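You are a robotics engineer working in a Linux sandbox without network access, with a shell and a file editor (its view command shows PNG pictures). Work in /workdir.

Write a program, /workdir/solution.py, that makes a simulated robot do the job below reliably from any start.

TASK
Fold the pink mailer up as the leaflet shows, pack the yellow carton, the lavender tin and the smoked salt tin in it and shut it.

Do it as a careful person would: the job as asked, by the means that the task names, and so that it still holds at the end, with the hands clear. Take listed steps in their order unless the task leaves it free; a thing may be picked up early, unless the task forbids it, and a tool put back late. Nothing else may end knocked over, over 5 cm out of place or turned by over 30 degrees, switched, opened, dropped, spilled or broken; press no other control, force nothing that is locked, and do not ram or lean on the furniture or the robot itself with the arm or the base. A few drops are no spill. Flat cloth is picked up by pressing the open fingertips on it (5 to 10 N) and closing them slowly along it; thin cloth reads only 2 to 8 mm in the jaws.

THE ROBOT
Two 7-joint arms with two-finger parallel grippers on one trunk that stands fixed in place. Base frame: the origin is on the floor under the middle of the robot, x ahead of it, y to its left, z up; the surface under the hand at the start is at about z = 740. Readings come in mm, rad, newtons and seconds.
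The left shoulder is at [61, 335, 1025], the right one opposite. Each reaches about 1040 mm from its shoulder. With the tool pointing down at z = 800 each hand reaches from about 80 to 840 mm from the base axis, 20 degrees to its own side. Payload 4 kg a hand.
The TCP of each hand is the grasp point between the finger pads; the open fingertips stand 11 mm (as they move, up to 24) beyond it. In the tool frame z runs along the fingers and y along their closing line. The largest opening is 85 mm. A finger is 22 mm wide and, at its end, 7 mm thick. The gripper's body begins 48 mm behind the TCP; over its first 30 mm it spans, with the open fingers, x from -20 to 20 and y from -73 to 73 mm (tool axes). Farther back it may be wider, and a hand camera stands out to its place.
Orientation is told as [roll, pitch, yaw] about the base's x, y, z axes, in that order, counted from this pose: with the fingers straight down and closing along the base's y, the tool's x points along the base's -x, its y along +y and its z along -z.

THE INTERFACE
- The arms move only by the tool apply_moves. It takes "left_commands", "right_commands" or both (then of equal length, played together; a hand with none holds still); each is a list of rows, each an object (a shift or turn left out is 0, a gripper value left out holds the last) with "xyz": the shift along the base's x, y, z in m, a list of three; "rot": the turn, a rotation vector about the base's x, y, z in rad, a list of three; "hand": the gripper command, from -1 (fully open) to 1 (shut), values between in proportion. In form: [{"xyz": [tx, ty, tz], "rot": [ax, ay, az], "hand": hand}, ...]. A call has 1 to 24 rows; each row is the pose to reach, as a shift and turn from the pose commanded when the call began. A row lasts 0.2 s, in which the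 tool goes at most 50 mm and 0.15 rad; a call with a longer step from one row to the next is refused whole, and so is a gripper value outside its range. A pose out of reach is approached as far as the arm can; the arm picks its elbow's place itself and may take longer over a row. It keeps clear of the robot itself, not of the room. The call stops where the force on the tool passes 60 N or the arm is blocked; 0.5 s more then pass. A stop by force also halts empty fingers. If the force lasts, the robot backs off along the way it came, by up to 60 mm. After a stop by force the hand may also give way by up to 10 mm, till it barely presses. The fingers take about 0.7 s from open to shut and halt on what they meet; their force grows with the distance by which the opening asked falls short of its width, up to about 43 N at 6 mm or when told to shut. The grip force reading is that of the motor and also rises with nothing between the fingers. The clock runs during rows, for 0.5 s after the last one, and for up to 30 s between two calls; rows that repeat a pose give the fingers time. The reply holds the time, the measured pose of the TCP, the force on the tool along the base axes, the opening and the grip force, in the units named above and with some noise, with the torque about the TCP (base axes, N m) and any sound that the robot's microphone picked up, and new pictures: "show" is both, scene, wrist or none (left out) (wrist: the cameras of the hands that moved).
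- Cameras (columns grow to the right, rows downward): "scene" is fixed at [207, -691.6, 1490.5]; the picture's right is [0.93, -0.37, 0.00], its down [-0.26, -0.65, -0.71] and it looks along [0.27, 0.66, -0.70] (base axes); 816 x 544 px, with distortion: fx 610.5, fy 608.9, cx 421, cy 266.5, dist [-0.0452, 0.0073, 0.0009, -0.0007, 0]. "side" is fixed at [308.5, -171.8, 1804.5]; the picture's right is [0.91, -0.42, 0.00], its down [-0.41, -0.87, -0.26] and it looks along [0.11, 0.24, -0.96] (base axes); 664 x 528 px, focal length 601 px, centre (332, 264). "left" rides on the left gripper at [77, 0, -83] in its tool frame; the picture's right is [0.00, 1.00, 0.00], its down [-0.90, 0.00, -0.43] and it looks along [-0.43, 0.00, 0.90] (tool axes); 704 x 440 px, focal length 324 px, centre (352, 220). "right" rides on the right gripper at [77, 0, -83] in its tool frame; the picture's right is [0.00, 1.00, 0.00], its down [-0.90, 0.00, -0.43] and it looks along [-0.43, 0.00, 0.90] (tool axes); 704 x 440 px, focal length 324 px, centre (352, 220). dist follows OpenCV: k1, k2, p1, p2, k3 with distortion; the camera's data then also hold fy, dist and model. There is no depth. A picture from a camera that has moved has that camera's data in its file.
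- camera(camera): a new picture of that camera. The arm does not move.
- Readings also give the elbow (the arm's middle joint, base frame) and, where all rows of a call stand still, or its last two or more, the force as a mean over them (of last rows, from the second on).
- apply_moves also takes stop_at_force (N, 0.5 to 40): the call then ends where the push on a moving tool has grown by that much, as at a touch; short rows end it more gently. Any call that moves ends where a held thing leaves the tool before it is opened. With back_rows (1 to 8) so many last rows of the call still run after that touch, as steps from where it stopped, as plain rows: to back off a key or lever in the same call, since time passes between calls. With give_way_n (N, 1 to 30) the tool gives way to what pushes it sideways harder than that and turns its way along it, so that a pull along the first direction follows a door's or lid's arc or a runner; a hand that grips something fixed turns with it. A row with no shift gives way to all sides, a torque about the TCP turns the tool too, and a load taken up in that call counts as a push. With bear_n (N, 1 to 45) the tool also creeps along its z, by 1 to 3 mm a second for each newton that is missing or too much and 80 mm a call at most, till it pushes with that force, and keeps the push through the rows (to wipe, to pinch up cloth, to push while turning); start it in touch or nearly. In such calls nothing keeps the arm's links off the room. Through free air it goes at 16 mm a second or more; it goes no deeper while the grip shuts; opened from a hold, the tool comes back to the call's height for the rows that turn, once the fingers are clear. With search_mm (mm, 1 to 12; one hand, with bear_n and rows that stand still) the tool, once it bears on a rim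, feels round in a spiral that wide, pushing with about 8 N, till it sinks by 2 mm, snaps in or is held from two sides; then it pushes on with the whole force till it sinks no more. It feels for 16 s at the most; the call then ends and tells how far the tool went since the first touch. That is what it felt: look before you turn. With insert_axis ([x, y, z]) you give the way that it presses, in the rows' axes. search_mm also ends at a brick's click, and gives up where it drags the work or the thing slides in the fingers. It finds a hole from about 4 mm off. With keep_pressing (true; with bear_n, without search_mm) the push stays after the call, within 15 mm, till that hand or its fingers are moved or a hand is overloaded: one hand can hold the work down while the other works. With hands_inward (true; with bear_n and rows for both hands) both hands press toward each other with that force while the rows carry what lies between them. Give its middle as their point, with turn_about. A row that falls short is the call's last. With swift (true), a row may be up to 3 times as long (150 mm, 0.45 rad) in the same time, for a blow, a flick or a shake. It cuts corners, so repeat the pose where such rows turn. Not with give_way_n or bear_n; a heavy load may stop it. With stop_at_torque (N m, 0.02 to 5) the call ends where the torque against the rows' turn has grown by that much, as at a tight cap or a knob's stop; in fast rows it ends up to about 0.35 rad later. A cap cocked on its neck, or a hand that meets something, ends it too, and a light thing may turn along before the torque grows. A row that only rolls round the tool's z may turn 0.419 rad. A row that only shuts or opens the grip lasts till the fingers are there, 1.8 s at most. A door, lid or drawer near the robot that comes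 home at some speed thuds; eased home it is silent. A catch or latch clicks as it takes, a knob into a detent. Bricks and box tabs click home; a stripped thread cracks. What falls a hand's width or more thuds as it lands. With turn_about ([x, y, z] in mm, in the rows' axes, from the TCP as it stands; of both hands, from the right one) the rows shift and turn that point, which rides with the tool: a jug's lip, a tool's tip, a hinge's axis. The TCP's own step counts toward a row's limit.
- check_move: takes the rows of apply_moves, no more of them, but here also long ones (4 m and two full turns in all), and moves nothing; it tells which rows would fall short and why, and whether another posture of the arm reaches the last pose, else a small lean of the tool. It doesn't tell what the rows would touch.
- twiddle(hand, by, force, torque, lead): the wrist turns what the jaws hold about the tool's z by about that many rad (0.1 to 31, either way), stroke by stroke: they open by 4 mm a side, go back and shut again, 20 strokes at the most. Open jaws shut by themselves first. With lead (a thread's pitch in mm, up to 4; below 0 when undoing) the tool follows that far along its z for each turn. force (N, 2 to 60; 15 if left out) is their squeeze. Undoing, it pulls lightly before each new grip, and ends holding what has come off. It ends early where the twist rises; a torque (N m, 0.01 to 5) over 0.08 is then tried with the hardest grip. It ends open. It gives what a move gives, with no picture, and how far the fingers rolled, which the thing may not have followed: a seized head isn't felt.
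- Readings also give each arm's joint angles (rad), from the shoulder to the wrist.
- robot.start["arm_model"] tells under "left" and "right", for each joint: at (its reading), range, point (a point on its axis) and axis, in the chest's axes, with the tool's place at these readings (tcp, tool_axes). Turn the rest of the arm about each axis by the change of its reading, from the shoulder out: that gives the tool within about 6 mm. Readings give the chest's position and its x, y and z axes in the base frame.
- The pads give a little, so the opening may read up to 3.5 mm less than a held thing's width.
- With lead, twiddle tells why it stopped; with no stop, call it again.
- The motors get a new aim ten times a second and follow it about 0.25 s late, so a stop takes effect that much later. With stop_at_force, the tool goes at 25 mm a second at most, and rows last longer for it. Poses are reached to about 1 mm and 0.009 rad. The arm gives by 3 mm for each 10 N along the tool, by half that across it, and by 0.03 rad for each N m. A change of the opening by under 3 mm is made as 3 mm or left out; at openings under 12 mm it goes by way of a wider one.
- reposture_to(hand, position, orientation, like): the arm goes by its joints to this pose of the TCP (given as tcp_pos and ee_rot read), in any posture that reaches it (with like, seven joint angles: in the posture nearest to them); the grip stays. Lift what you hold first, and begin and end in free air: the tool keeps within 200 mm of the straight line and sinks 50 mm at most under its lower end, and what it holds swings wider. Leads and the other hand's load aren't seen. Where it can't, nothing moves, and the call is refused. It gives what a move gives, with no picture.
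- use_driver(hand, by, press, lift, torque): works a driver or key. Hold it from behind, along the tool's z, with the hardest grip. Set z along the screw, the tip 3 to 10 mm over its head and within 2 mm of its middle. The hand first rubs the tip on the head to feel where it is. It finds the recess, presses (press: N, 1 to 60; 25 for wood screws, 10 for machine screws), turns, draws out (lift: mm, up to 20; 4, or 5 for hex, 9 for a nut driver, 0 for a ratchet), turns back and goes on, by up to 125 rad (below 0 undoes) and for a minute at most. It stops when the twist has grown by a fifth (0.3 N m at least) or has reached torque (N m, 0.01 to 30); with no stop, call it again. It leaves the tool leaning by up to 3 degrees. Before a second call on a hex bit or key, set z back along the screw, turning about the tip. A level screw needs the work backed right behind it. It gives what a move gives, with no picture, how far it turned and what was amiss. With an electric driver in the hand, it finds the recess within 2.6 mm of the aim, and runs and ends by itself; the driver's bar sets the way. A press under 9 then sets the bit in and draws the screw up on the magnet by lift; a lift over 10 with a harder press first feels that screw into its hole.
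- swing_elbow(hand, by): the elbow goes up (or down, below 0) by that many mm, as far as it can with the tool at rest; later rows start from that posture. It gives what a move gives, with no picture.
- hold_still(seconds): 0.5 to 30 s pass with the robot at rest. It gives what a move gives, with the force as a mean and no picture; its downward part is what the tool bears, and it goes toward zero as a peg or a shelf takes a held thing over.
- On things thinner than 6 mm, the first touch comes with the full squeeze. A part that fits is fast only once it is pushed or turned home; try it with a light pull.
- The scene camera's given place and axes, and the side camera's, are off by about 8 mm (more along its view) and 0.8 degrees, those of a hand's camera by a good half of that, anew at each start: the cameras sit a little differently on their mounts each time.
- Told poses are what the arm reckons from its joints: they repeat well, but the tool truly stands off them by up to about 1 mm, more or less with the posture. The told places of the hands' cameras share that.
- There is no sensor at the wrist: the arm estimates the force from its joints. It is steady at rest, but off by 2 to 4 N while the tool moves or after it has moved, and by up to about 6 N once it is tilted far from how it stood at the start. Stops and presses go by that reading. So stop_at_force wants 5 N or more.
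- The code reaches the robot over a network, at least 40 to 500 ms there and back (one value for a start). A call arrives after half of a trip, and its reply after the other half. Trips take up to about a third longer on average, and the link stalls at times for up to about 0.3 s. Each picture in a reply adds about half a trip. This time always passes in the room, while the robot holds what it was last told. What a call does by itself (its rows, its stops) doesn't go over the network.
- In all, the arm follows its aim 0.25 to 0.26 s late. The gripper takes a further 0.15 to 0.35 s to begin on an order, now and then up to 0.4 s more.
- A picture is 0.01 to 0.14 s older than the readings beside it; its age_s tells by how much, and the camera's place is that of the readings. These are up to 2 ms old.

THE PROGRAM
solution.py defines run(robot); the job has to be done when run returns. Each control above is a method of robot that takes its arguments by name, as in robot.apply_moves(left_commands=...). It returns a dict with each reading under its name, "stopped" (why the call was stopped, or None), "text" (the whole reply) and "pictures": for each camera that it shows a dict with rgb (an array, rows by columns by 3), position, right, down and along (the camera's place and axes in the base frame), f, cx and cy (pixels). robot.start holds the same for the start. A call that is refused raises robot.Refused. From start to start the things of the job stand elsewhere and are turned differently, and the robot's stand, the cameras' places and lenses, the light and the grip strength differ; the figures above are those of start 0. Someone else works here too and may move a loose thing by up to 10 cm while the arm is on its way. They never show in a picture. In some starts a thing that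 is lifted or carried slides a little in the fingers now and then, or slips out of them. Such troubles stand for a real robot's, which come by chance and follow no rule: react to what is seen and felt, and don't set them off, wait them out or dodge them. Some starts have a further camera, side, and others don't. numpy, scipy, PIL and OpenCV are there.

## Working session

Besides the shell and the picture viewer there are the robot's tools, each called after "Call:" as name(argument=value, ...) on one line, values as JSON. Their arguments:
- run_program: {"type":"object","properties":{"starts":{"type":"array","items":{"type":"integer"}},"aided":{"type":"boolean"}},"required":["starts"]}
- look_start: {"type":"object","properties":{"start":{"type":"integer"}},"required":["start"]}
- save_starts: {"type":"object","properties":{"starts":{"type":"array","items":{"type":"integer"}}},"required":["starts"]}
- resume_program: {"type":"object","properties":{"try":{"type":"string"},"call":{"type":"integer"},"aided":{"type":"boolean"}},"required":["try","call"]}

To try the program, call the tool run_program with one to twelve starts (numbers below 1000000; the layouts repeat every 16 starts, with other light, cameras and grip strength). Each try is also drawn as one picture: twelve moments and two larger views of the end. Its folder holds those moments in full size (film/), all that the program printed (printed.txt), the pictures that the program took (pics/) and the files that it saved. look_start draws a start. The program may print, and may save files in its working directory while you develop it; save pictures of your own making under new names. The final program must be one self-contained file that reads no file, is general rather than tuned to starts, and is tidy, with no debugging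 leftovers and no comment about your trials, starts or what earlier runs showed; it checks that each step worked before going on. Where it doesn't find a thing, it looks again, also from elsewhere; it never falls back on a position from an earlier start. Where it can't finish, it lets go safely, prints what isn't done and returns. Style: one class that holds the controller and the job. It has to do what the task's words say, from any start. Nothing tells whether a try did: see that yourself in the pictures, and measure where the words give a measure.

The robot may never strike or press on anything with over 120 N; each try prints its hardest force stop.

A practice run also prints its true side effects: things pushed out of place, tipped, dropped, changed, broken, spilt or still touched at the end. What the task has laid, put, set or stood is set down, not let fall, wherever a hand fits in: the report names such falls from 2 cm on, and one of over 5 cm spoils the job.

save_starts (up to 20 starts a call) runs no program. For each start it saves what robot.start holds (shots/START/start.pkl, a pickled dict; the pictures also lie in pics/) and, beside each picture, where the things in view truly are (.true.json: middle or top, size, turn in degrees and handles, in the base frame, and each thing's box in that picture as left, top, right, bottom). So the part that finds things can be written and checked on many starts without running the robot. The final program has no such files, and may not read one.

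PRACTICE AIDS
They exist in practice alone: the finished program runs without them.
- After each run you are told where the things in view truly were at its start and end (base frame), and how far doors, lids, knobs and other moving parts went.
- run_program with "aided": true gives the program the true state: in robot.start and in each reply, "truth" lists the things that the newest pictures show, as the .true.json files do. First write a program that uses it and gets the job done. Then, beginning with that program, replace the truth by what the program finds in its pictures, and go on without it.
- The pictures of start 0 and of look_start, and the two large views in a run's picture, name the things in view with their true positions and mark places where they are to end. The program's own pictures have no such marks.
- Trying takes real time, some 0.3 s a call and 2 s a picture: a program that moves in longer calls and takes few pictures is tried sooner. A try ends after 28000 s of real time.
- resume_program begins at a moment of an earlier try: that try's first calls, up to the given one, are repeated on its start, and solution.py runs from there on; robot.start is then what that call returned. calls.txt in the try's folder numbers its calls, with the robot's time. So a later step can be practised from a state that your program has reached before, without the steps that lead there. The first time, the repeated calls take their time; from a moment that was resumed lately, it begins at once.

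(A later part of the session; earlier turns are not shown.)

```bash
cd /workdir; ls; wc -l p0.py p1.py p2.py p3.py; cat p0.py
```

```text
dry.py
e.py
geo.py
late.py
lib.py
mont.py
old
p0.py
p1.py
p2.py
p3.py
pics
runs
shots
solution.py
stages.py
start0
t1.py
t2.py
v
viz.py
vt.py
  178 p0.py
  258 p1.py
  178 p2.py
  376 p3.py
  990 total
"""Fold the pink mailer, pack the yellow carton and the two tins in it and shut it.

Lengths are in mm, angles in degrees.  Fingertip places are told in the mailer's frame: the origin is
on the table under the middle of its floor, X runs to the right along the front wall, Y toward the
back wall and the lid, Z up.  The mailer is followed with a model of hinged panels that is fitted to
the pictures of the hand cameras.
"""
import cv2
import numpy as np
from scipy.spatial.transform import Rotation

TABLE = 740.0
BOARD = 3.0
EX, EY, EZ = np.eye(3)
TOOL_DOWN = np.diag([-1.0, 1.0, -1.0])
SIDES = {'left': -1, 'right': 1}
OTHER = {'left': 'right', 'right': 'left'}
POSE = ('x', 'y', 'yaw')
# How far a hand camera may sit off its mount (shift, turn) and the hand off its told place (shift).
MOUNT = {(hand, k): spread for hand in SIDES for k, spread in enumerate([5] * 3 + [0.5] * 3 + [0.6] * 3)}


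def unit(v):
    v = np.asarray(v, float)
    return v / np.linalg.norm(v)


def turn(axis, angle):
    """Rotation matrix about a unit axis."""
    return cv2.Rodrigues(np.asarray(axis, float) * np.radians(angle))[0]


def polar(angle):
    return np.array([np.cos(np.radians(angle)), np.sin(np.radians(angle))])


def wrap(angle, period=360.0):
    return (angle + period / 2) % period - period / 2


def tip_length(opening):
    """How far the fingertips stand beyond the TCP at this opening."""
    return np.sqrt(57.5 ** 2 - (opening / 2 - 5.7) ** 2) - 33.4


def lean(toward, angle, camera):
    """Tool axes with the wrist leaning toward one level direction and the camera facing another."""
    z = -np.array([*(unit(toward) * polar(angle)[1]), polar(angle)[0]])
    x = np.array([*camera, 0.0])
    x = unit(x - z * (x @ z))
    return np.column_stack([x, np.cross(z, x), z])


def split_axes(axes, side):
    """Tool axes as a tilt (two values) and a heading of the camera that stays within the wrist's travel."""
    across = np.cross(-EZ, axes[:, 2])
    tilt = across * np.arctan2(np.linalg.norm(across), -axes[2, 2]) / max(np.linalg.norm(across), 1e-9)
    camera = cv2.Rodrigues(-tilt)[0] @ axes[:, 0]
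    heading = np.degrees(np.arctan2(camera[1], camera[0]))
    return np.array([*np.degrees(tilt[:2]), wrap(heading - 45 * side) + 45 * side])


def join_axes(angles):
    return cv2.Rodrigues(np.radians([*angles[:2], 0]))[0] @ turn(EZ, angles[2] + 180) @ TOOL_DOWN


def side_point(side, outer, top, inner, along):
    """A point on the outside of an inner side wall, this far from its fold, at these three fold angles."""
    x, z = ((88, 1.5) + 61 * polar(outer) + 6.5 * polar(outer + top) + along * polar(outer + top + inner)
            + 1.5 * polar(outer + top + inner - 90))
    return np.array([side * x, 0, z])


def lid_point(lid, along, tuck=0.0, down=0.0):
    """Y and Z of a point on the outside of the lid or, with tuck and down, of its tuck flap."""
    return (54, 62.5) + along * polar(90 + lid) + down * polar(90 + lid + tuck) + 1.5 * polar(lid + tuck)


def blank_panels():
    """The flat blank: name -> (parent, point on the hinge, hinge axis, convex outline)."""
    panels = {
        'floor': (None, (0, 0), (1, 0), [(-88, -54), (88, -54), (88, 54), (-88, 54)]),
        'front': ('floor', (0, -54), (-1, 0), [(-85, -115), (85, -115), (85, -54), (-85, -54)]),
        'back': ('floor', (0, 54), (1, 0), [(-85, 54), (85, 54), (85, 115), (-85, 115)]),
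        'lid': ('back', (0, 115), (1, 0), [(-77.5, 115), (77.5, 115), (77.5, 219.5), (-77.5, 219.5)]),
        'tuck': ('lid', (0, 219.5), (1, 0), [(-72.5, 219.5), (72.5, 219.5), (72.5, 258), (66.3, 268.6), (55.5, 274.5),
                                             (-55.5, 274.5), (-66.3, 268.6), (-72.5, 258)])}
    for side, s in SIDES.items():
        for name, parent, outline in (
                ('front ear', 'front', [(85, -113), (109.5, -112), (135, -97), (135, -57.5), (85, -57.5)]),
                ('back ear', 'back', [(85, 57.5), (135, 57.5), (135, 97), (109.5, 112), (85, 113)]),
                ('outer', 'floor', [(88, -55.5), (149.2, -55.5), (149.2, 55.5), (88, 55.5)]),
                ('top', side + ' outer', [(149.2, -51.3), (156, -51.3), (156, 51.3), (149.2, 51.3)]),
                ('inner', side + ' top', [(156, -51.3), (215.5, -48.7), (215.5, 48.7), (156, 51.3)]),
                ('wing', 'lid', [(77.5, 117), (90, 120), (101, 126.7), (111.3, 137), (121.5, 150), (129.3, 162),
                                 (129.3, 195.3), (77.5, 213.3)])):
            panels[side + ' ' + name] = (parent, (s * outline[0][0], 0), (0, -s),
                                         [(s * x, y) for x, y in outline][::s])
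    return {name: (parent, np.array([*point, BOARD / 2]), np.array([*axis, 0.0]), np.array(outline, float))
            for name, (parent, point, axis, outline) in panels.items()}


PANELS = blank_panels()
FOLDS = tuple(PANELS)[1:]


def panel_shapes():
    """Per panel its corners, its bounding planes and which of these are pink (faces and folds, but not
    cut edges); and points along all edges as rows of panel index, place and direction."""
    corners = np.zeros((len(PANELS), 16, 3))
    planes = np.zeros((len(PANELS), 10, 4), np.float32)
    pink = np.ones((len(PANELS), 10), bool)
    samples = []
    for i, (name, (_, _, _, outline)) in enumerate(PANELS.items()):
        hinges = [(point[:2], axis[:2]) for child, (parent, point, axis, _) in PANELS.items()
                  if parent and name in (child, parent)]
        corners[i] = [(*outline[k % len(outline)], z) for k in range(8) for z in (0, BOARD)]
        planes[i] = (0, 0, -1, 0)
        planes[i, 9] = (0, 0, 1, BOARD)
        for k, (a, b) in enumerate(zip(outline, np.roll(outline, -1, 0))):
            along = unit(b - a)
            normal = np.array([along[1], -along[0]])
            planes[i, k] = (*normal, 0, normal @ a)
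            pink[i, k] = any(abs(normal @ axis) < 0.01 and abs(normal @ (a - point)) < 1 for point, axis in hinges)
            count = int(np.linalg.norm(b - a) / 7) + 1
            samples += [(i, *(a + (b - a) * (j + 0.5) / count), z, *along, 0)
                        for j in range(count) for z in (0, BOARD)]
    return corners, planes, pink, np.array(samples)


CORNERS, PLANES, PLANE_IS_PINK, EDGE_POINTS = panel_shapes()


def panel_frames(model):
    """Rotations and shifts that take the panels from the flat blank to their places in the base frame."""
    frames = {'floor': (turn(EZ, model['yaw']), np.array([model['x'], model['y'], TABLE]))}
    for name in FOLDS:
        parent, point, axis, _ = PANELS[name]
        rot, shift = frames[parent]
        fold = turn(axis, model[name])
        frames[name] = rot @ fold, shift + rot @ (point - fold @ point)
    return np.array([f[0] for f in frames.values()]), np.array([f[1] for f in frames.values()])


def panel_corners(model):
    rots, shifts = panel_frames(model)
    return CORNERS @ rots.transpose(0, 2, 1) + shifts[:, None]


def cast_rays(origin, rays, frames):
    """Where each ray first meets the mailer, in ray lengths, and whether it is pink there."""
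    rots, shifts = frames
    normals = PLANES[..., :3] @ rots.transpose(0, 2, 1)
    room = (PLANES[..., 3] - np.einsum('pkj,pj->pk', normals, origin - shifts)).astype(np.float32)
    slope = normals.astype(np.float32) @ rays.T.astype(np.float32) + np.float32(1e-9)
    reach = room[..., None] / slope
    entry = np.where(slope < 0, reach, -np.inf)
    first = entry.max(1)
    first[(first <= 0) | (first > np.where(slope > 0, reach, np.inf).min(1))] = np.inf
    panel, ray = first.argmin(0), np.arange(len(rays))
    depth = first[panel, ray]
    return depth, np.isfinite(depth) & PLANE_IS_PINK[panel, entry[panel, :, ray].argmax(1)]


def rectangle(length, width):
    return np.array([(-1, -1), (1, -1), (1, 1), (-1, 1)]) * (length / 2, width / 2)


CIRCLE = np.array([polar(a) for a in range(0, 360, 10)])
# Per thing: outlines from above, height, period of its yaw, ranges of log(red / green) and log(blue / green).
THINGS = {
    'blank': ([panel[3] for panel in PANELS.values()], BOARD, 360, (0.16, 1.2), (-0.3, 0.2)),
    'tray': ([rectangle(150, 260)], 8, 180, (0.4, 1.3), (-1.6, -0.33)),
    'yellow carton': ([rectangle(80, 36)], 22, 180, (-0.03, 0.33), (-3.0, -0.55)),
    'lavender tin': ([CIRCLE * 23.5], 25, 1, (0.05, 1.2), (0.2, 2.0)),
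    'smoked salt tin': ([CIRCLE * 23.5], 25, 1, (-2.0, -0.14), (-1.0, 0.1))}
```

```bash
cd /workdir; cat p1.py
```

```text
class MailerJob:
    """Arm control, vision and the steps of the job."""

    def __init__(self, robot):
        self.robot = robot
        self.reply = robot.start
        self.model = dict.fromkeys(POSE + FOLDS + tuple(MOUNT), 0.0)
        self.loose = set()      # folds that are free to spring, and so are measured at each look
        self.tray = None        # place and yaw
        self.items = {}         # name -> last known place and yaw
        self.span = None        # x range of the table that the flat blank has shown to be free
        self.clicks = 0
        self.aim = {}           # hand -> commanded TCP, tool axes and opening
        for hand in SIDES:
            self.aim[hand] = (*self.tool_pose(hand), min(self.reply[hand + '_opening'], 85.0))

    # ---------------------------------------------------------------- vision

    def picture(self, name):
        self.take(self.robot.camera(camera=name))
        return self.make_view(name, self.reply['pictures'][name])

    def room_pictures(self):
        return [self.picture(name) for name in self.robot.start['pictures'] if name not in SIDES]

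    def make_view(self, name, picture):
        """A picture with its white-balanced colours, how pink each pixel is and what the arms hide."""
        smooth = cv2.GaussianBlur(np.float32(picture['rgb']), (0, 0), 0.7)
        logs = np.log(smooth + 12)
        red, blue = logs[..., 0] - logs[..., 1], logs[..., 2] - logs[..., 1]
        grey = (abs(red) < 0.16) & (abs(blue) < 0.16) & (logs[..., 1] > 4.6)
        if grey.mean() > 0.03:
            red, blue = red - np.median(red[grey]), blue - np.median(blue[grey])
        pink = np.clip((red + 0.6 * np.minimum(blue, 0)) / 0.28, 0, 1)
        pink *= np.clip((blue + 0.42) / 0.12, 0, 1) * np.clip((0.3 - blue) / 0.12, 0, 1)
        view = dict(name=name, smooth=smooth, red=red, blue=blue, pink=pink,
                    position=np.array(picture['position'], float),
                    axes=np.array([picture['right'], picture['down'], picture['along']], float),
                    focal=picture['f'], centre=np.array([picture['cx'], picture['cy']], float))
        hidden = np.zeros(pink.shape, np.uint8)
        position, axes = self.camera_pose(view, self.model)
        for part in self.arm_parts():
            if ((part - position) @ axes[2]).max() > 25:
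                cv2.fillConvexPoly(hidden, cv2.convexHull(self.project(view, part, self.model).astype(np.int32)), 1)
        view['hidden'] = cv2.dilate(hidden & (pink < 0.6), np.ones((7, 7))).astype(bool)
        vote = np.where(view['hidden'], 0, np.clip(4 * pink - 2, -1, 1)).astype(np.float32)
        view['votes'] = cv2.resize(vote, None, fx=0.25, fy=0.25, interpolation=cv2.INTER_AREA)
        return view

    def arm_parts(self):
        """Convex bodies, as points, that cover the grippers and the arms."""
        ball = np.array([(*(np.cos(b) * polar(a)), np.sin(b)) for a in range(0, 360, 45) for b in (-1.1, 0, 1.1)])
        parts = []
        for hand, side in SIDES.items():
            tcp, axes = self.tool_pose(hand)
            half = self.reply[hand + '_opening'] / 2
            tip = tip_length(2 * half) + 2
            pieces = [[(40, 96, -24, 24, -122, -84)], [(30, 75, -45, 45, -182, -134)], [(-58, 0, -20, 20, -126, -84)],
                      [(-22, 22, -64, 64, -85, -48)]]
            for s in (-1, 1):
                pieces += [[(-13, 13, s * (half - 2), s * (half + 15), tip - 44, tip)],
                           [(-20, 20, s * (half - 2), s * (half + 30), tip - 52, tip - 40),
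                            (-20, 20, s * 10, s * (64 + half / 4), -70, -55)]]
            parts += [tcp + np.array([(x, y, z) for box in piece for x in box[:2] for y in box[2:4] for z in box[4:]])
                      @ axes.T for piece in pieces]
            joints = (tcp - 120 * axes[:, 2], tcp - 310 * axes[:, 2], self.reply[hand + '_elbow'], (60, -330 * side, 1025))
            radii = (42, 56, 60, 62)
            parts += [np.vstack([ball * radii[k] + joints[k], ball * radii[k + 1] + joints[k + 1]]) for k in range(3)]
        return parts

    @staticmethod
    def camera_pose(view, model):
        """A camera's place and axes, set right by what the model knows of its mount."""
        if view['name'] not in SIDES:
            return view['position'], view['axes']
        mount = np.array([model[view['name'], k] for k in range(9)])
        return (view['position'] + mount[:3] @ view['axes'] + mount[6:],
                cv2.Rodrigues(np.radians(mount[3:6]))[0] @ view['axes'])

    def project(self, view, points, model):
        position, axes = self.camera_pose(view, model)
        p = (points - position) @ axes.T
        return view['centre'] + view['focal'] * p[..., :2] / np.maximum(p[..., 2:], 10.0)

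    def rays(self, view, pixels, model):
        """The camera's place, and rays through the pixels that are 1 long in the line of sight."""
        position, axes = self.camera_pose(view, model)
        flat = (np.atleast_2d(pixels) - view['centre']) / view['focal']
        return position, flat @ axes[:2] + axes[2]

    def sample(self, view, image, points):
        """An image's values where a two-dimensional array of points shows in it; 0 outside."""
        return cv2.remap(np.float32(image), np.float32(self.project(view, points, self.model)), None, cv2.INTER_LINEAR)

    def overlap(self, views, model):
        """How much more pink than not pink the model's silhouette covers."""
        corners, total = panel_corners(model), 0.0
        for view in views:
            mask = np.zeros(view['votes'].shape, np.uint8)
            for panel in (self.project(view, corners, model) - 1.5) * 4:
                cv2.fillConvexPoly(mask, cv2.convexHull(panel.astype(np.int32)), 1, cv2.LINE_8, 4)
            total += view['votes'][mask > 0].sum()
        return total

    def match_silhouette(self, views, model, steps, rounds=4):
        """Pattern search for the best overlap; steps holds the first step of each free value."""
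        best = self.overlap(views, model)
        for scale in 0.5 ** np.arange(rounds):
            for _ in range(12):
                before = best
                for key, step in steps.items():
                    for change in (step * scale, -step * scale):
                        trial = {**model, key: model[key] + change}
                        score = self.overlap(views, trial)
                        if score > best + 1:
                            model, best = trial, score
                            break
                if best == before:
                    break
        return model, best

    def find_edges(self, view, model, radius):
        """Edge points of the model that should show as a step from pink to not pink, each with the step
        found near it: rows of EDGE_POINTS, pixels found, outward normals, strengths and shifts."""
        frames = panel_frames(model)
        index = EDGE_POINTS[:, 0].astype(int)
        points = np.einsum('nij,nj->ni', frames[0][index], EDGE_POINTS[:, 1:4]) + frames[1][index]
        pixels = self.project(view, points, model)
        along = self.project(view, points + np.einsum('nij,nj->ni', frames[0][index], EDGE_POINTS[:, 4:]), model)
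        along -= pixels
        position, axes = self.camera_pose(view, model)
        depth = (points - position) @ axes[2]
        size = np.array(view['pink'].shape[::-1])
        rows = np.flatnonzero((depth > 40) & (pixels > 5).all(1) & (pixels < size - 6).all(1))
        rows = rows[~view['hidden'][tuple(pixels[rows].round().astype(int).T[::-1])]]
        rows = rows[cast_rays(*self.rays(view, pixels[rows], model), frames)[0] > depth[rows] - 0.5]
        along = along[rows] / np.maximum(np.linalg.norm(along[rows], axis=1, keepdims=True), 1e-6)
        normals = along[:, ::-1] * (1, -1)
        ahead, behind = (cast_rays(*self.rays(view, pixels[rows] + s * normals, model), frames)[1] for s in (2, -2))
        step = ahead != behind
        rows, along, normals = rows[step], along[step], (normals * np.where(behind, 1, -1)[:, None])[step]
        if not len(rows):
            return rows, along, normals, np.zeros(0), np.zeros(0)
        offsets = np.arange(-radius - 3.0, radius + 4.0)
        grid = pixels[rows, None] + offsets[:, None] * normals[:, None]
        profile = sum(cv2.remap(view['pink'], np.float32(grid + s * along[:, None]), None, cv2.INTER_LINEAR,
                                borderMode=cv2.BORDER_REPLICATE) for s in (-2, 0, 2)) / 3
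        fall = (profile[:, :-4] + profile[:, 1:-3] - profile[:, 3:-1] - profile[:, 4:]) / 2
        peak = (fall * np.exp(-(offsets[2:-2] / radius) ** 2 / 2))[:, 1:-1].argmax(1) + 1
        left, strength, right = (fall[np.arange(len(rows)), peak + k] for k in (-1, 0, 1))
        shift = offsets[peak + 2] + np.clip((right - left) / np.maximum(4 * strength - 2 * (left + right), 1e-3), -1, 1)
        return rows, pixels[rows] + shift[:, None] * normals, normals, strength, shift

    def edge_support(self, views, model, radius=4):
        """Which panel each expected edge point belongs to, and how well it was found (0 to 1)."""
        found = [self.find_edges(view, model, radius) for view in views]
        rows, strength, shift = (np.concatenate([f[k] for f in found]) for k in (0, 3, 4))
        return EDGE_POINTS[rows, 0], np.clip(strength / 0.35, 0, 1) * np.exp(-(shift / radius) ** 2)

    def match_edges(self, views, model, spread, radii=(12, 8, 5, 3, 3)):
        """Robust fit of the model to the edges; spread tells how far each free value may be off."""
        keys = list(spread)
        start = np.array([model[key] for key in keys])
        weight = 1 / np.array([spread[key] for key in keys], float)
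        for radius in radii:
            found = [self.find_edges(view, model, radius) for view in views]

            def misfit(trial):
                rots, shifts = panel_frames(trial)
                errors = []
                for view, (rows, pixels, normals, _, _) in zip(views, found):
                    index = EDGE_POINTS[rows, 0].astype(int)
                    points = np.einsum('nij,nj->ni', rots[index], EDGE_POINTS[rows, 1:4]) + shifts[index]
                    errors.append(((self.project(view, points, trial) - pixels) * normals).sum(1))
                return np.concatenate(errors)

            error = misfit(model)
            slopes = np.column_stack([(misfit({**model, key: model[key] + 0.05}) - error) / 0.05 for key in keys])
            trust = np.clip((np.concatenate([f[3] for f in found]) - 0.15) / 0.3, 0, 1) / 4
            now = np.array([model[key] for key in keys])
            change = np.zeros(len(keys))
            for width in np.array([1, 0.6, 0.4, 0.3, 0.3]) * radius:
                weighted = slopes.T * trust / (1 + ((error + slopes @ change) / width) ** 2) ** 2
                change = -np.linalg.solve(weighted @ slopes + np.diag(weight ** 2),
                                          weighted @ error + weight ** 2 * (now - start))
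            model = {**model, **dict(zip(keys, now + change))}
        return model

    def scan_fold(self, views, model, name, low, high):
        """The angle of one fold, within a range, that suits the edges and the silhouette best."""
        def score(angle):
            trial = {**model, name: angle}
            return (self.edge_support(views, trial, 6)[1] - 0.45).sum() + self.overlap(views, trial) / 40
        best = max(np.arange(low, high + 1, 7.0), key=score)
        return {**model, name: max((best - 2.5, best, best + 2.5), key=score)}

    def rough_place(self, views, name):
        """Place and yaw at which a thing's colour fills its outline best, seen from above; None if nowhere."""
        outlines, height, period, red, blue = THINGS[name]
        cell = 4.0
        x, y = np.meshgrid(np.arange(60, 1000, cell), np.arange(-700, 760, cell))
        level = np.dstack([x, y, np.full_like(x, TABLE + min(height, 18))])
        votes, seen = 0, 1e-3
        for view in views:
            mask = (red[0] < view['red']) & (view['red'] < red[1]) & (blue[0] < view['blue']) & (view['blue'] < blue[1])
            mask = cv2.morphologyEx(np.uint8(mask), cv2.MORPH_CLOSE, np.ones((3, 3)))
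            if name != 'blank':
                for contour in cv2.findContours(mask, cv2.RETR_EXTERNAL, cv2.CHAIN_APPROX_SIMPLE)[0]:
                    cv2.fillConvexPoly(mask, cv2.convexHull(contour), 1)
            weight = self.sample(view, ~view['hidden'], level) * (3 if view['name'] in SIDES else 1)
            votes = votes + weight * (2.5 * self.sample(view, mask, level) - 0.5)
            seen = seen + weight
        votes = np.clip(votes / seen, -0.5, 1)
        half = int(max(np.linalg.norm(outline, axis=1).max() for outline in outlines) / cell) + 7
        best, best_score = None, 0.45
        for yaw in range(0, period, 5):
            inside = np.zeros((2 * half + 1, 2 * half + 1), np.float32)
            for outline in outlines:
                corners = outline @ turn(EZ, yaw)[:2, :2].T / cell + half
                cv2.fillConvexPoly(inside, np.int32(corners.round()), 1)
            around = cv2.dilate(inside, np.ones((11, 11))) - cv2.dilate(inside, np.ones((3, 3)))
            scores = cv2.filter2D(votes, -1, inside / inside.sum() - around / around.sum(),
                                  borderType=cv2.BORDER_CONSTANT)
            at = np.unravel_index(scores.argmax(), scores.shape)
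            if scores[at] > best_score:
                best, best_score = np.array([x[at], y[at], wrap(yaw)]), scores[at]
        self.last_score = best_score
        return best

    def trace_top(self, view, name, rough):
        """Exact place and yaw of an item from the rim of its top face; None if that doesn't show clearly."""
        top = self.ground(rough) + THINGS[name][1]

        def rim(shape):
            """Points and normals of the rim; shape is the carton's yaw, or the radius of a tin or its label."""
            if 'tin' in name:
                return CIRCLE * shape, CIRCLE
            points = [((x, 18 * s), (0, s)) for x in range(-36, 37, 8) for s in (-1, 1)]
            points += [((40 * s, y), (s, 0)) for y in range(-14, 15, 4) for s in (-1, 1)]
            return (np.array(points) @ turn(EZ, shape)[:2, :2].T).transpose(1, 0, 2)

        place, shape = rough[:2], 21.5 if 'tin' in name else rough[2]
        for step, count, gap in ((2.0, 8, 2.0), (0.8, 3, 1.2), (0.25, 3, 1.0)):
            steps = np.arange(-count, count + 1) * step
            places = place + np.array([(x, y) for x in steps for y in steps])
            trials = []
            for trial in np.unique(np.clip(shape + steps / 2, 19, 23.5)) if 'tin' in name else shape + steps * 2:
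                points, normals = rim(trial)
                inner, outer = (np.insert(places[:, None] + points + s * normals, 2, top, axis=2) for s in (-gap, gap))
                change = self.sample(view, view['smooth'], inner) - self.sample(view, view['smooth'], outer)
                shown = self.sample(view, ~view['hidden'], outer) > 0.99
                contrast = np.sqrt(np.linalg.norm(change, axis=2)) * shown
                k = contrast.mean(1).argmax()
                trials.append((contrast[k].mean(), trial, places[k], (contrast[k] > 4).mean()))
            sc, shape, place, clear = max(trials, key=lambda t: t[0])
        self.last_score = (round(sc, 1), round(clear, 2))
        return np.array([*place, shape]) if clear > 0.7 else None
```

```bash
cd /workdir; cat p2.py
```

```text
    def ground(self, place):
        """Height of what an item stands on at this place: the mailer's floor, the tray or the table."""
        if self.in_mailer(place):
            return TABLE + BOARD
        return TABLE + (4 if self.tray_gap(place[:2]) < 0 else 0)

    def in_mailer(self, place):
        return bool((abs(self.to_mailer(place)) < (80, 52)).all())

    def to_mailer(self, place):
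        return (np.asarray(place)[:2] - (self.model['x'], self.model['y'])) @ turn(EZ, self.model['yaw'])[:2, :2]

    def tray_gap(self, points):
        """Least distance of level points from the tray's rim, below 0 within it."""
        outside = abs((np.atleast_2d(points) - self.tray[:2]) @ turn(EZ, self.tray[2])[:2, :2]) - (75, 130)
        return (np.linalg.norm(np.maximum(outside, 0), axis=1) + np.minimum(outside.max(1), 0)).min()

    def fit_mailer(self, views, model, folds):
        """The model fitted to the views, and how well it suits them (0 to 1); folds gives the ranges of the
        folds that may have changed a lot."""
        for _ in range(2):
            for name, (low, high) in folds.items():
                model = self.scan_fold(views, model, name, low, high)
            model = self.match_silhouette(views, model, dict(x=6, y=6, yaw=2), 3)[0]
        model = self.match_edges(views, model, dict(x=20, y=20, yaw=8, **dict.fromkeys(sorted(self.loose), 5)))
        support = self.edge_support(views, model)[1]
        return model, support.sum() / max(len(support), 60)

    def look(self, *hands, folds=None):
        """Brings the model up to date with new pictures; False if they don't show the mailer as expected."""
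        self.loose |= set(folds or ())
        views = [self.picture(hand) for hand in hands]
        model, support = self.fit_mailer(views, self.model, folds or {})
        if support < 0.4:
            return False
        self.model = model
        return True

    def confirm(self, hand):
        """A last look by the hand that is about to work on the mailer."""
        before = self.model
        if not self.look(hand) or np.linalg.norm(self.to_mailer((before['x'], before['y']))) > 12:
            raise RuntimeError('the mailer is not where it was')

    def inspect(self, folds=None):
        """Looks at the mailer with both hands; if it has gone, finds it from higher up and looks again."""
        for height in (0, 230, 280):
            if height:
                self.go(**{hand: self.lookout(hand, height) for hand in SIDES}, hold=1)
                views = [self.picture(hand) for hand in SIDES] + self.room_pictures()
                starts = [{**self.model, 'x': self.model['x'] + x, 'y': self.model['y'] + y}
                          for x in (-80, 0, 80) for y in (-80, 0, 80)]
                found = [self.match_silhouette(views, start, dict(x=24, y=24, yaw=12)) for start in starts]
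                self.model = max(found, key=lambda f: f[1])[0]
            self.go(**{hand: self.lookout(hand) for hand in SIDES}, hold=1)
            self.resync()
            if self.look(*SIDES, folds=folds):
                return
            folds = {**{name: (self.model[name] - 42, self.model[name] + 42) for name in self.loose}, **(folds or {})}
        raise RuntimeError('the mailer cannot be made out')

    # ---------------------------------------------------------------- motion

    def take(self, reply):
        self.reply = {**self.reply, **reply}
        self.clicks += sum(line.count('click') for line in reply['text'].splitlines() if line.startswith('heard'))

    def tool_pose(self, hand):
        """The measured TCP and tool axes in the base frame."""
        offset = [self.model[hand, k] for k in (6, 7, 8)]
        return (np.array(self.reply[hand + '_tcp_pos']) + offset,
                Rotation.from_euler('xyz', self.reply[hand + '_ee_rot']).as_matrix() @ TOOL_DOWN)

    def resync(self, hands=SIDES):
        for hand in hands:
            self.aim[hand] = (*self.tool_pose(hand), self.aim[hand][2])

    def gap(self, hand):
        return self.reply[hand + '_opening']

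    def push(self, hand):
        return np.linalg.norm(self.reply[hand + '_contact_force'])

    @staticmethod
    def in_base(tip, axes, opening=0.0):
        """A waypoint (TCP, tool axes, opening) from the middle of the fingertips, its height over the table."""
        return np.array(tip, float) + TABLE * EZ - axes[:, 2] * tip_length(opening), axes, opening

    def at(self, tip, axes, opening=0.0):
        """A waypoint from fingertips and tool axes in the mailer's frame."""
        yaw = turn(EZ, self.model['yaw'])
        return self.in_base(yaw @ tip + (self.model['x'], self.model['y'], 0), yaw @ axes, opening)

    def touch(self, point, direction, axes, opening=0.0):
        """The waypoint at which the fingertip corner that leads in a direction is at a point."""
        corners = np.array([(x, s * (opening / 2 + y), z) for x in (-11, 11) for s in (-1, 1)
                            for y, z in ((4, 0), (13, -8))]) @ axes.T
        lead = corners @ direction
        return self.at(point - corners[lead > lead.max() - 0.05].mean(0), axes, opening)

    def lookout(self, hand, height=150):
        """The waypoint from which a hand's camera looks straight down on its half of the mailer."""
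        s = SIDES[hand]
        return self.in_base((self.model['x'] - 15, self.model['y'] - 150 * s, height), lean((0, -s), 25, (0, s)), 30)

    @staticmethod
    def stretch(hand, waypoint):
        """Distance of the wrist from the shoulder at a waypoint."""
        return np.linalg.norm(waypoint[0] - 310 * waypoint[1][:, 2] - (60, -330 * SIDES[hand], 1025))

    def plan_rows(self, ways, step):
        """Rows along the hands' waypoints, leg by leg in step with each other, and the leg of each row."""
        rows, legs = {hand: [] for hand in ways}, []
        for leg in range(max(map(len, ways.values()))):
            ends, count = {}, 1
            for hand, way in ways.items():
                ends[hand] = [np.array([*tcp, *split_axes(axes, SIDES[hand]), opening]) for tcp, axes, opening
                              in ((rows[hand] or [self.aim[hand]])[-1], way[min(leg, len(way) - 1)])]
                turns = Rotation.from_matrix([join_axes(p[3:6]) for p in np.linspace(*ends[hand], 9)])
                swing = 8 * (turns[1:] * turns[:-1].inv()).magnitude().max()
                count = max(count, np.linalg.norm(ends[hand][1][:3] - ends[hand][0][:3]) / step, swing / 0.145)
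            count = int(np.ceil(count - 1e-6))
            legs += [leg] * count
            for hand in ways:
                rows[hand] += [(p[:3], join_axes(p[3:6]), p[6]) for p in np.linspace(*ends[hand], count + 1)[1:]]
        return rows, legs

    def go(self, step=45.0, hold=0, **ways):
        """Moves the hands (left=, right=) through a waypoint or a list of them, at step mm a row at most,
        and rests there for hold rows."""
        ways = {hand: way if isinstance(way, list) else [way] for hand, way in ways.items()}
        rows, legs = self.plan_rows(ways, step)
        legs += legs[-1:] * hold
        for first in range(0, len(legs), 24):
            chunk = {hand: (rows[hand] + rows[hand][-1:] * hold)[first:first + 24] for hand in ways}
            self.take(self.robot.apply_moves(**{hand + '_commands': [
                dict(xyz=((tcp - self.aim[hand][0]) / 1000).tolist(), hand=1 - round(float(opening), 1) / 42.5,
                     rot=Rotation.from_matrix(axes @ self.aim[hand][1].T).as_rotvec().tolist())
                for tcp, axes, opening in chunk[hand]] for hand in ways}))
            stopped = self.reply['stopped']
            row = re.search(r'row (\d+)', stopped or '')
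            done = min(int(row.group(1)), len(legs) - first) if row else 0
            self.aim.update({hand: chunk[hand][done - 1] for hand in ways})
            rest = {hand: ways.get(hand, [self.aim[hand]]) for hand in SIDES}
            if stopped:
                self.resync()
                if 'left the tool' not in stopped:
                    raise RuntimeError(stopped)
                # Such a stop also comes when fingers leave the card they press on; it takes both hands' push.
                leg = legs[max(first + done - 2, 0)]
                return self.go(step, hold, **{hand: way[min(leg, len(way) - 1):] for hand, way in rest.items()})
            short = [hand for hand in ways if hand + ' hand out of reach' in self.reply['text'] and self.push(hand) < 8
                     and np.linalg.norm(self.tool_pose(hand)[0] - self.aim[hand][0]) > 2.5]
            self.resync(short)
            if short and first + 24 < len(legs):
                leg = legs[first + 24]
                return self.go(step, hold, **{hand: way[min(leg, len(way) - 1):] for hand, way in ways.items()})

    def wait(self, seconds):
        self.take(self.robot.hold_still(seconds=seconds))

    def press(self, hand, waypoint, least=8.0):
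        """Presses on the card with a holding hand and checks that it bears."""
        self.go(step=20, hold=1, **{hand: waypoint})
        if self.push(hand) < least:
            raise RuntimeError('the %s hand does not hold the mailer down' % hand)

    def withdraw(self):
        """Lets go, backs out along the fingers and lifts both hands over the mailer's sides."""
        for hand in SIDES:
            self.resync()
            tcp, axes, opening = self.aim[hand]
            opening = min(max(opening, self.gap(hand)) + 16, 85)
            back = tcp - 70 * axes[:, 2]
            high = np.array([*back[:2], max(back[2], TABLE + 260)])
            self.go(step=30, **{hand: [(tcp, axes, opening)] * 3 + [(back, axes, opening), (high, axes, opening)]})
        self.go(**{hand: self.lookout(hand, 250) for hand in SIDES})
```

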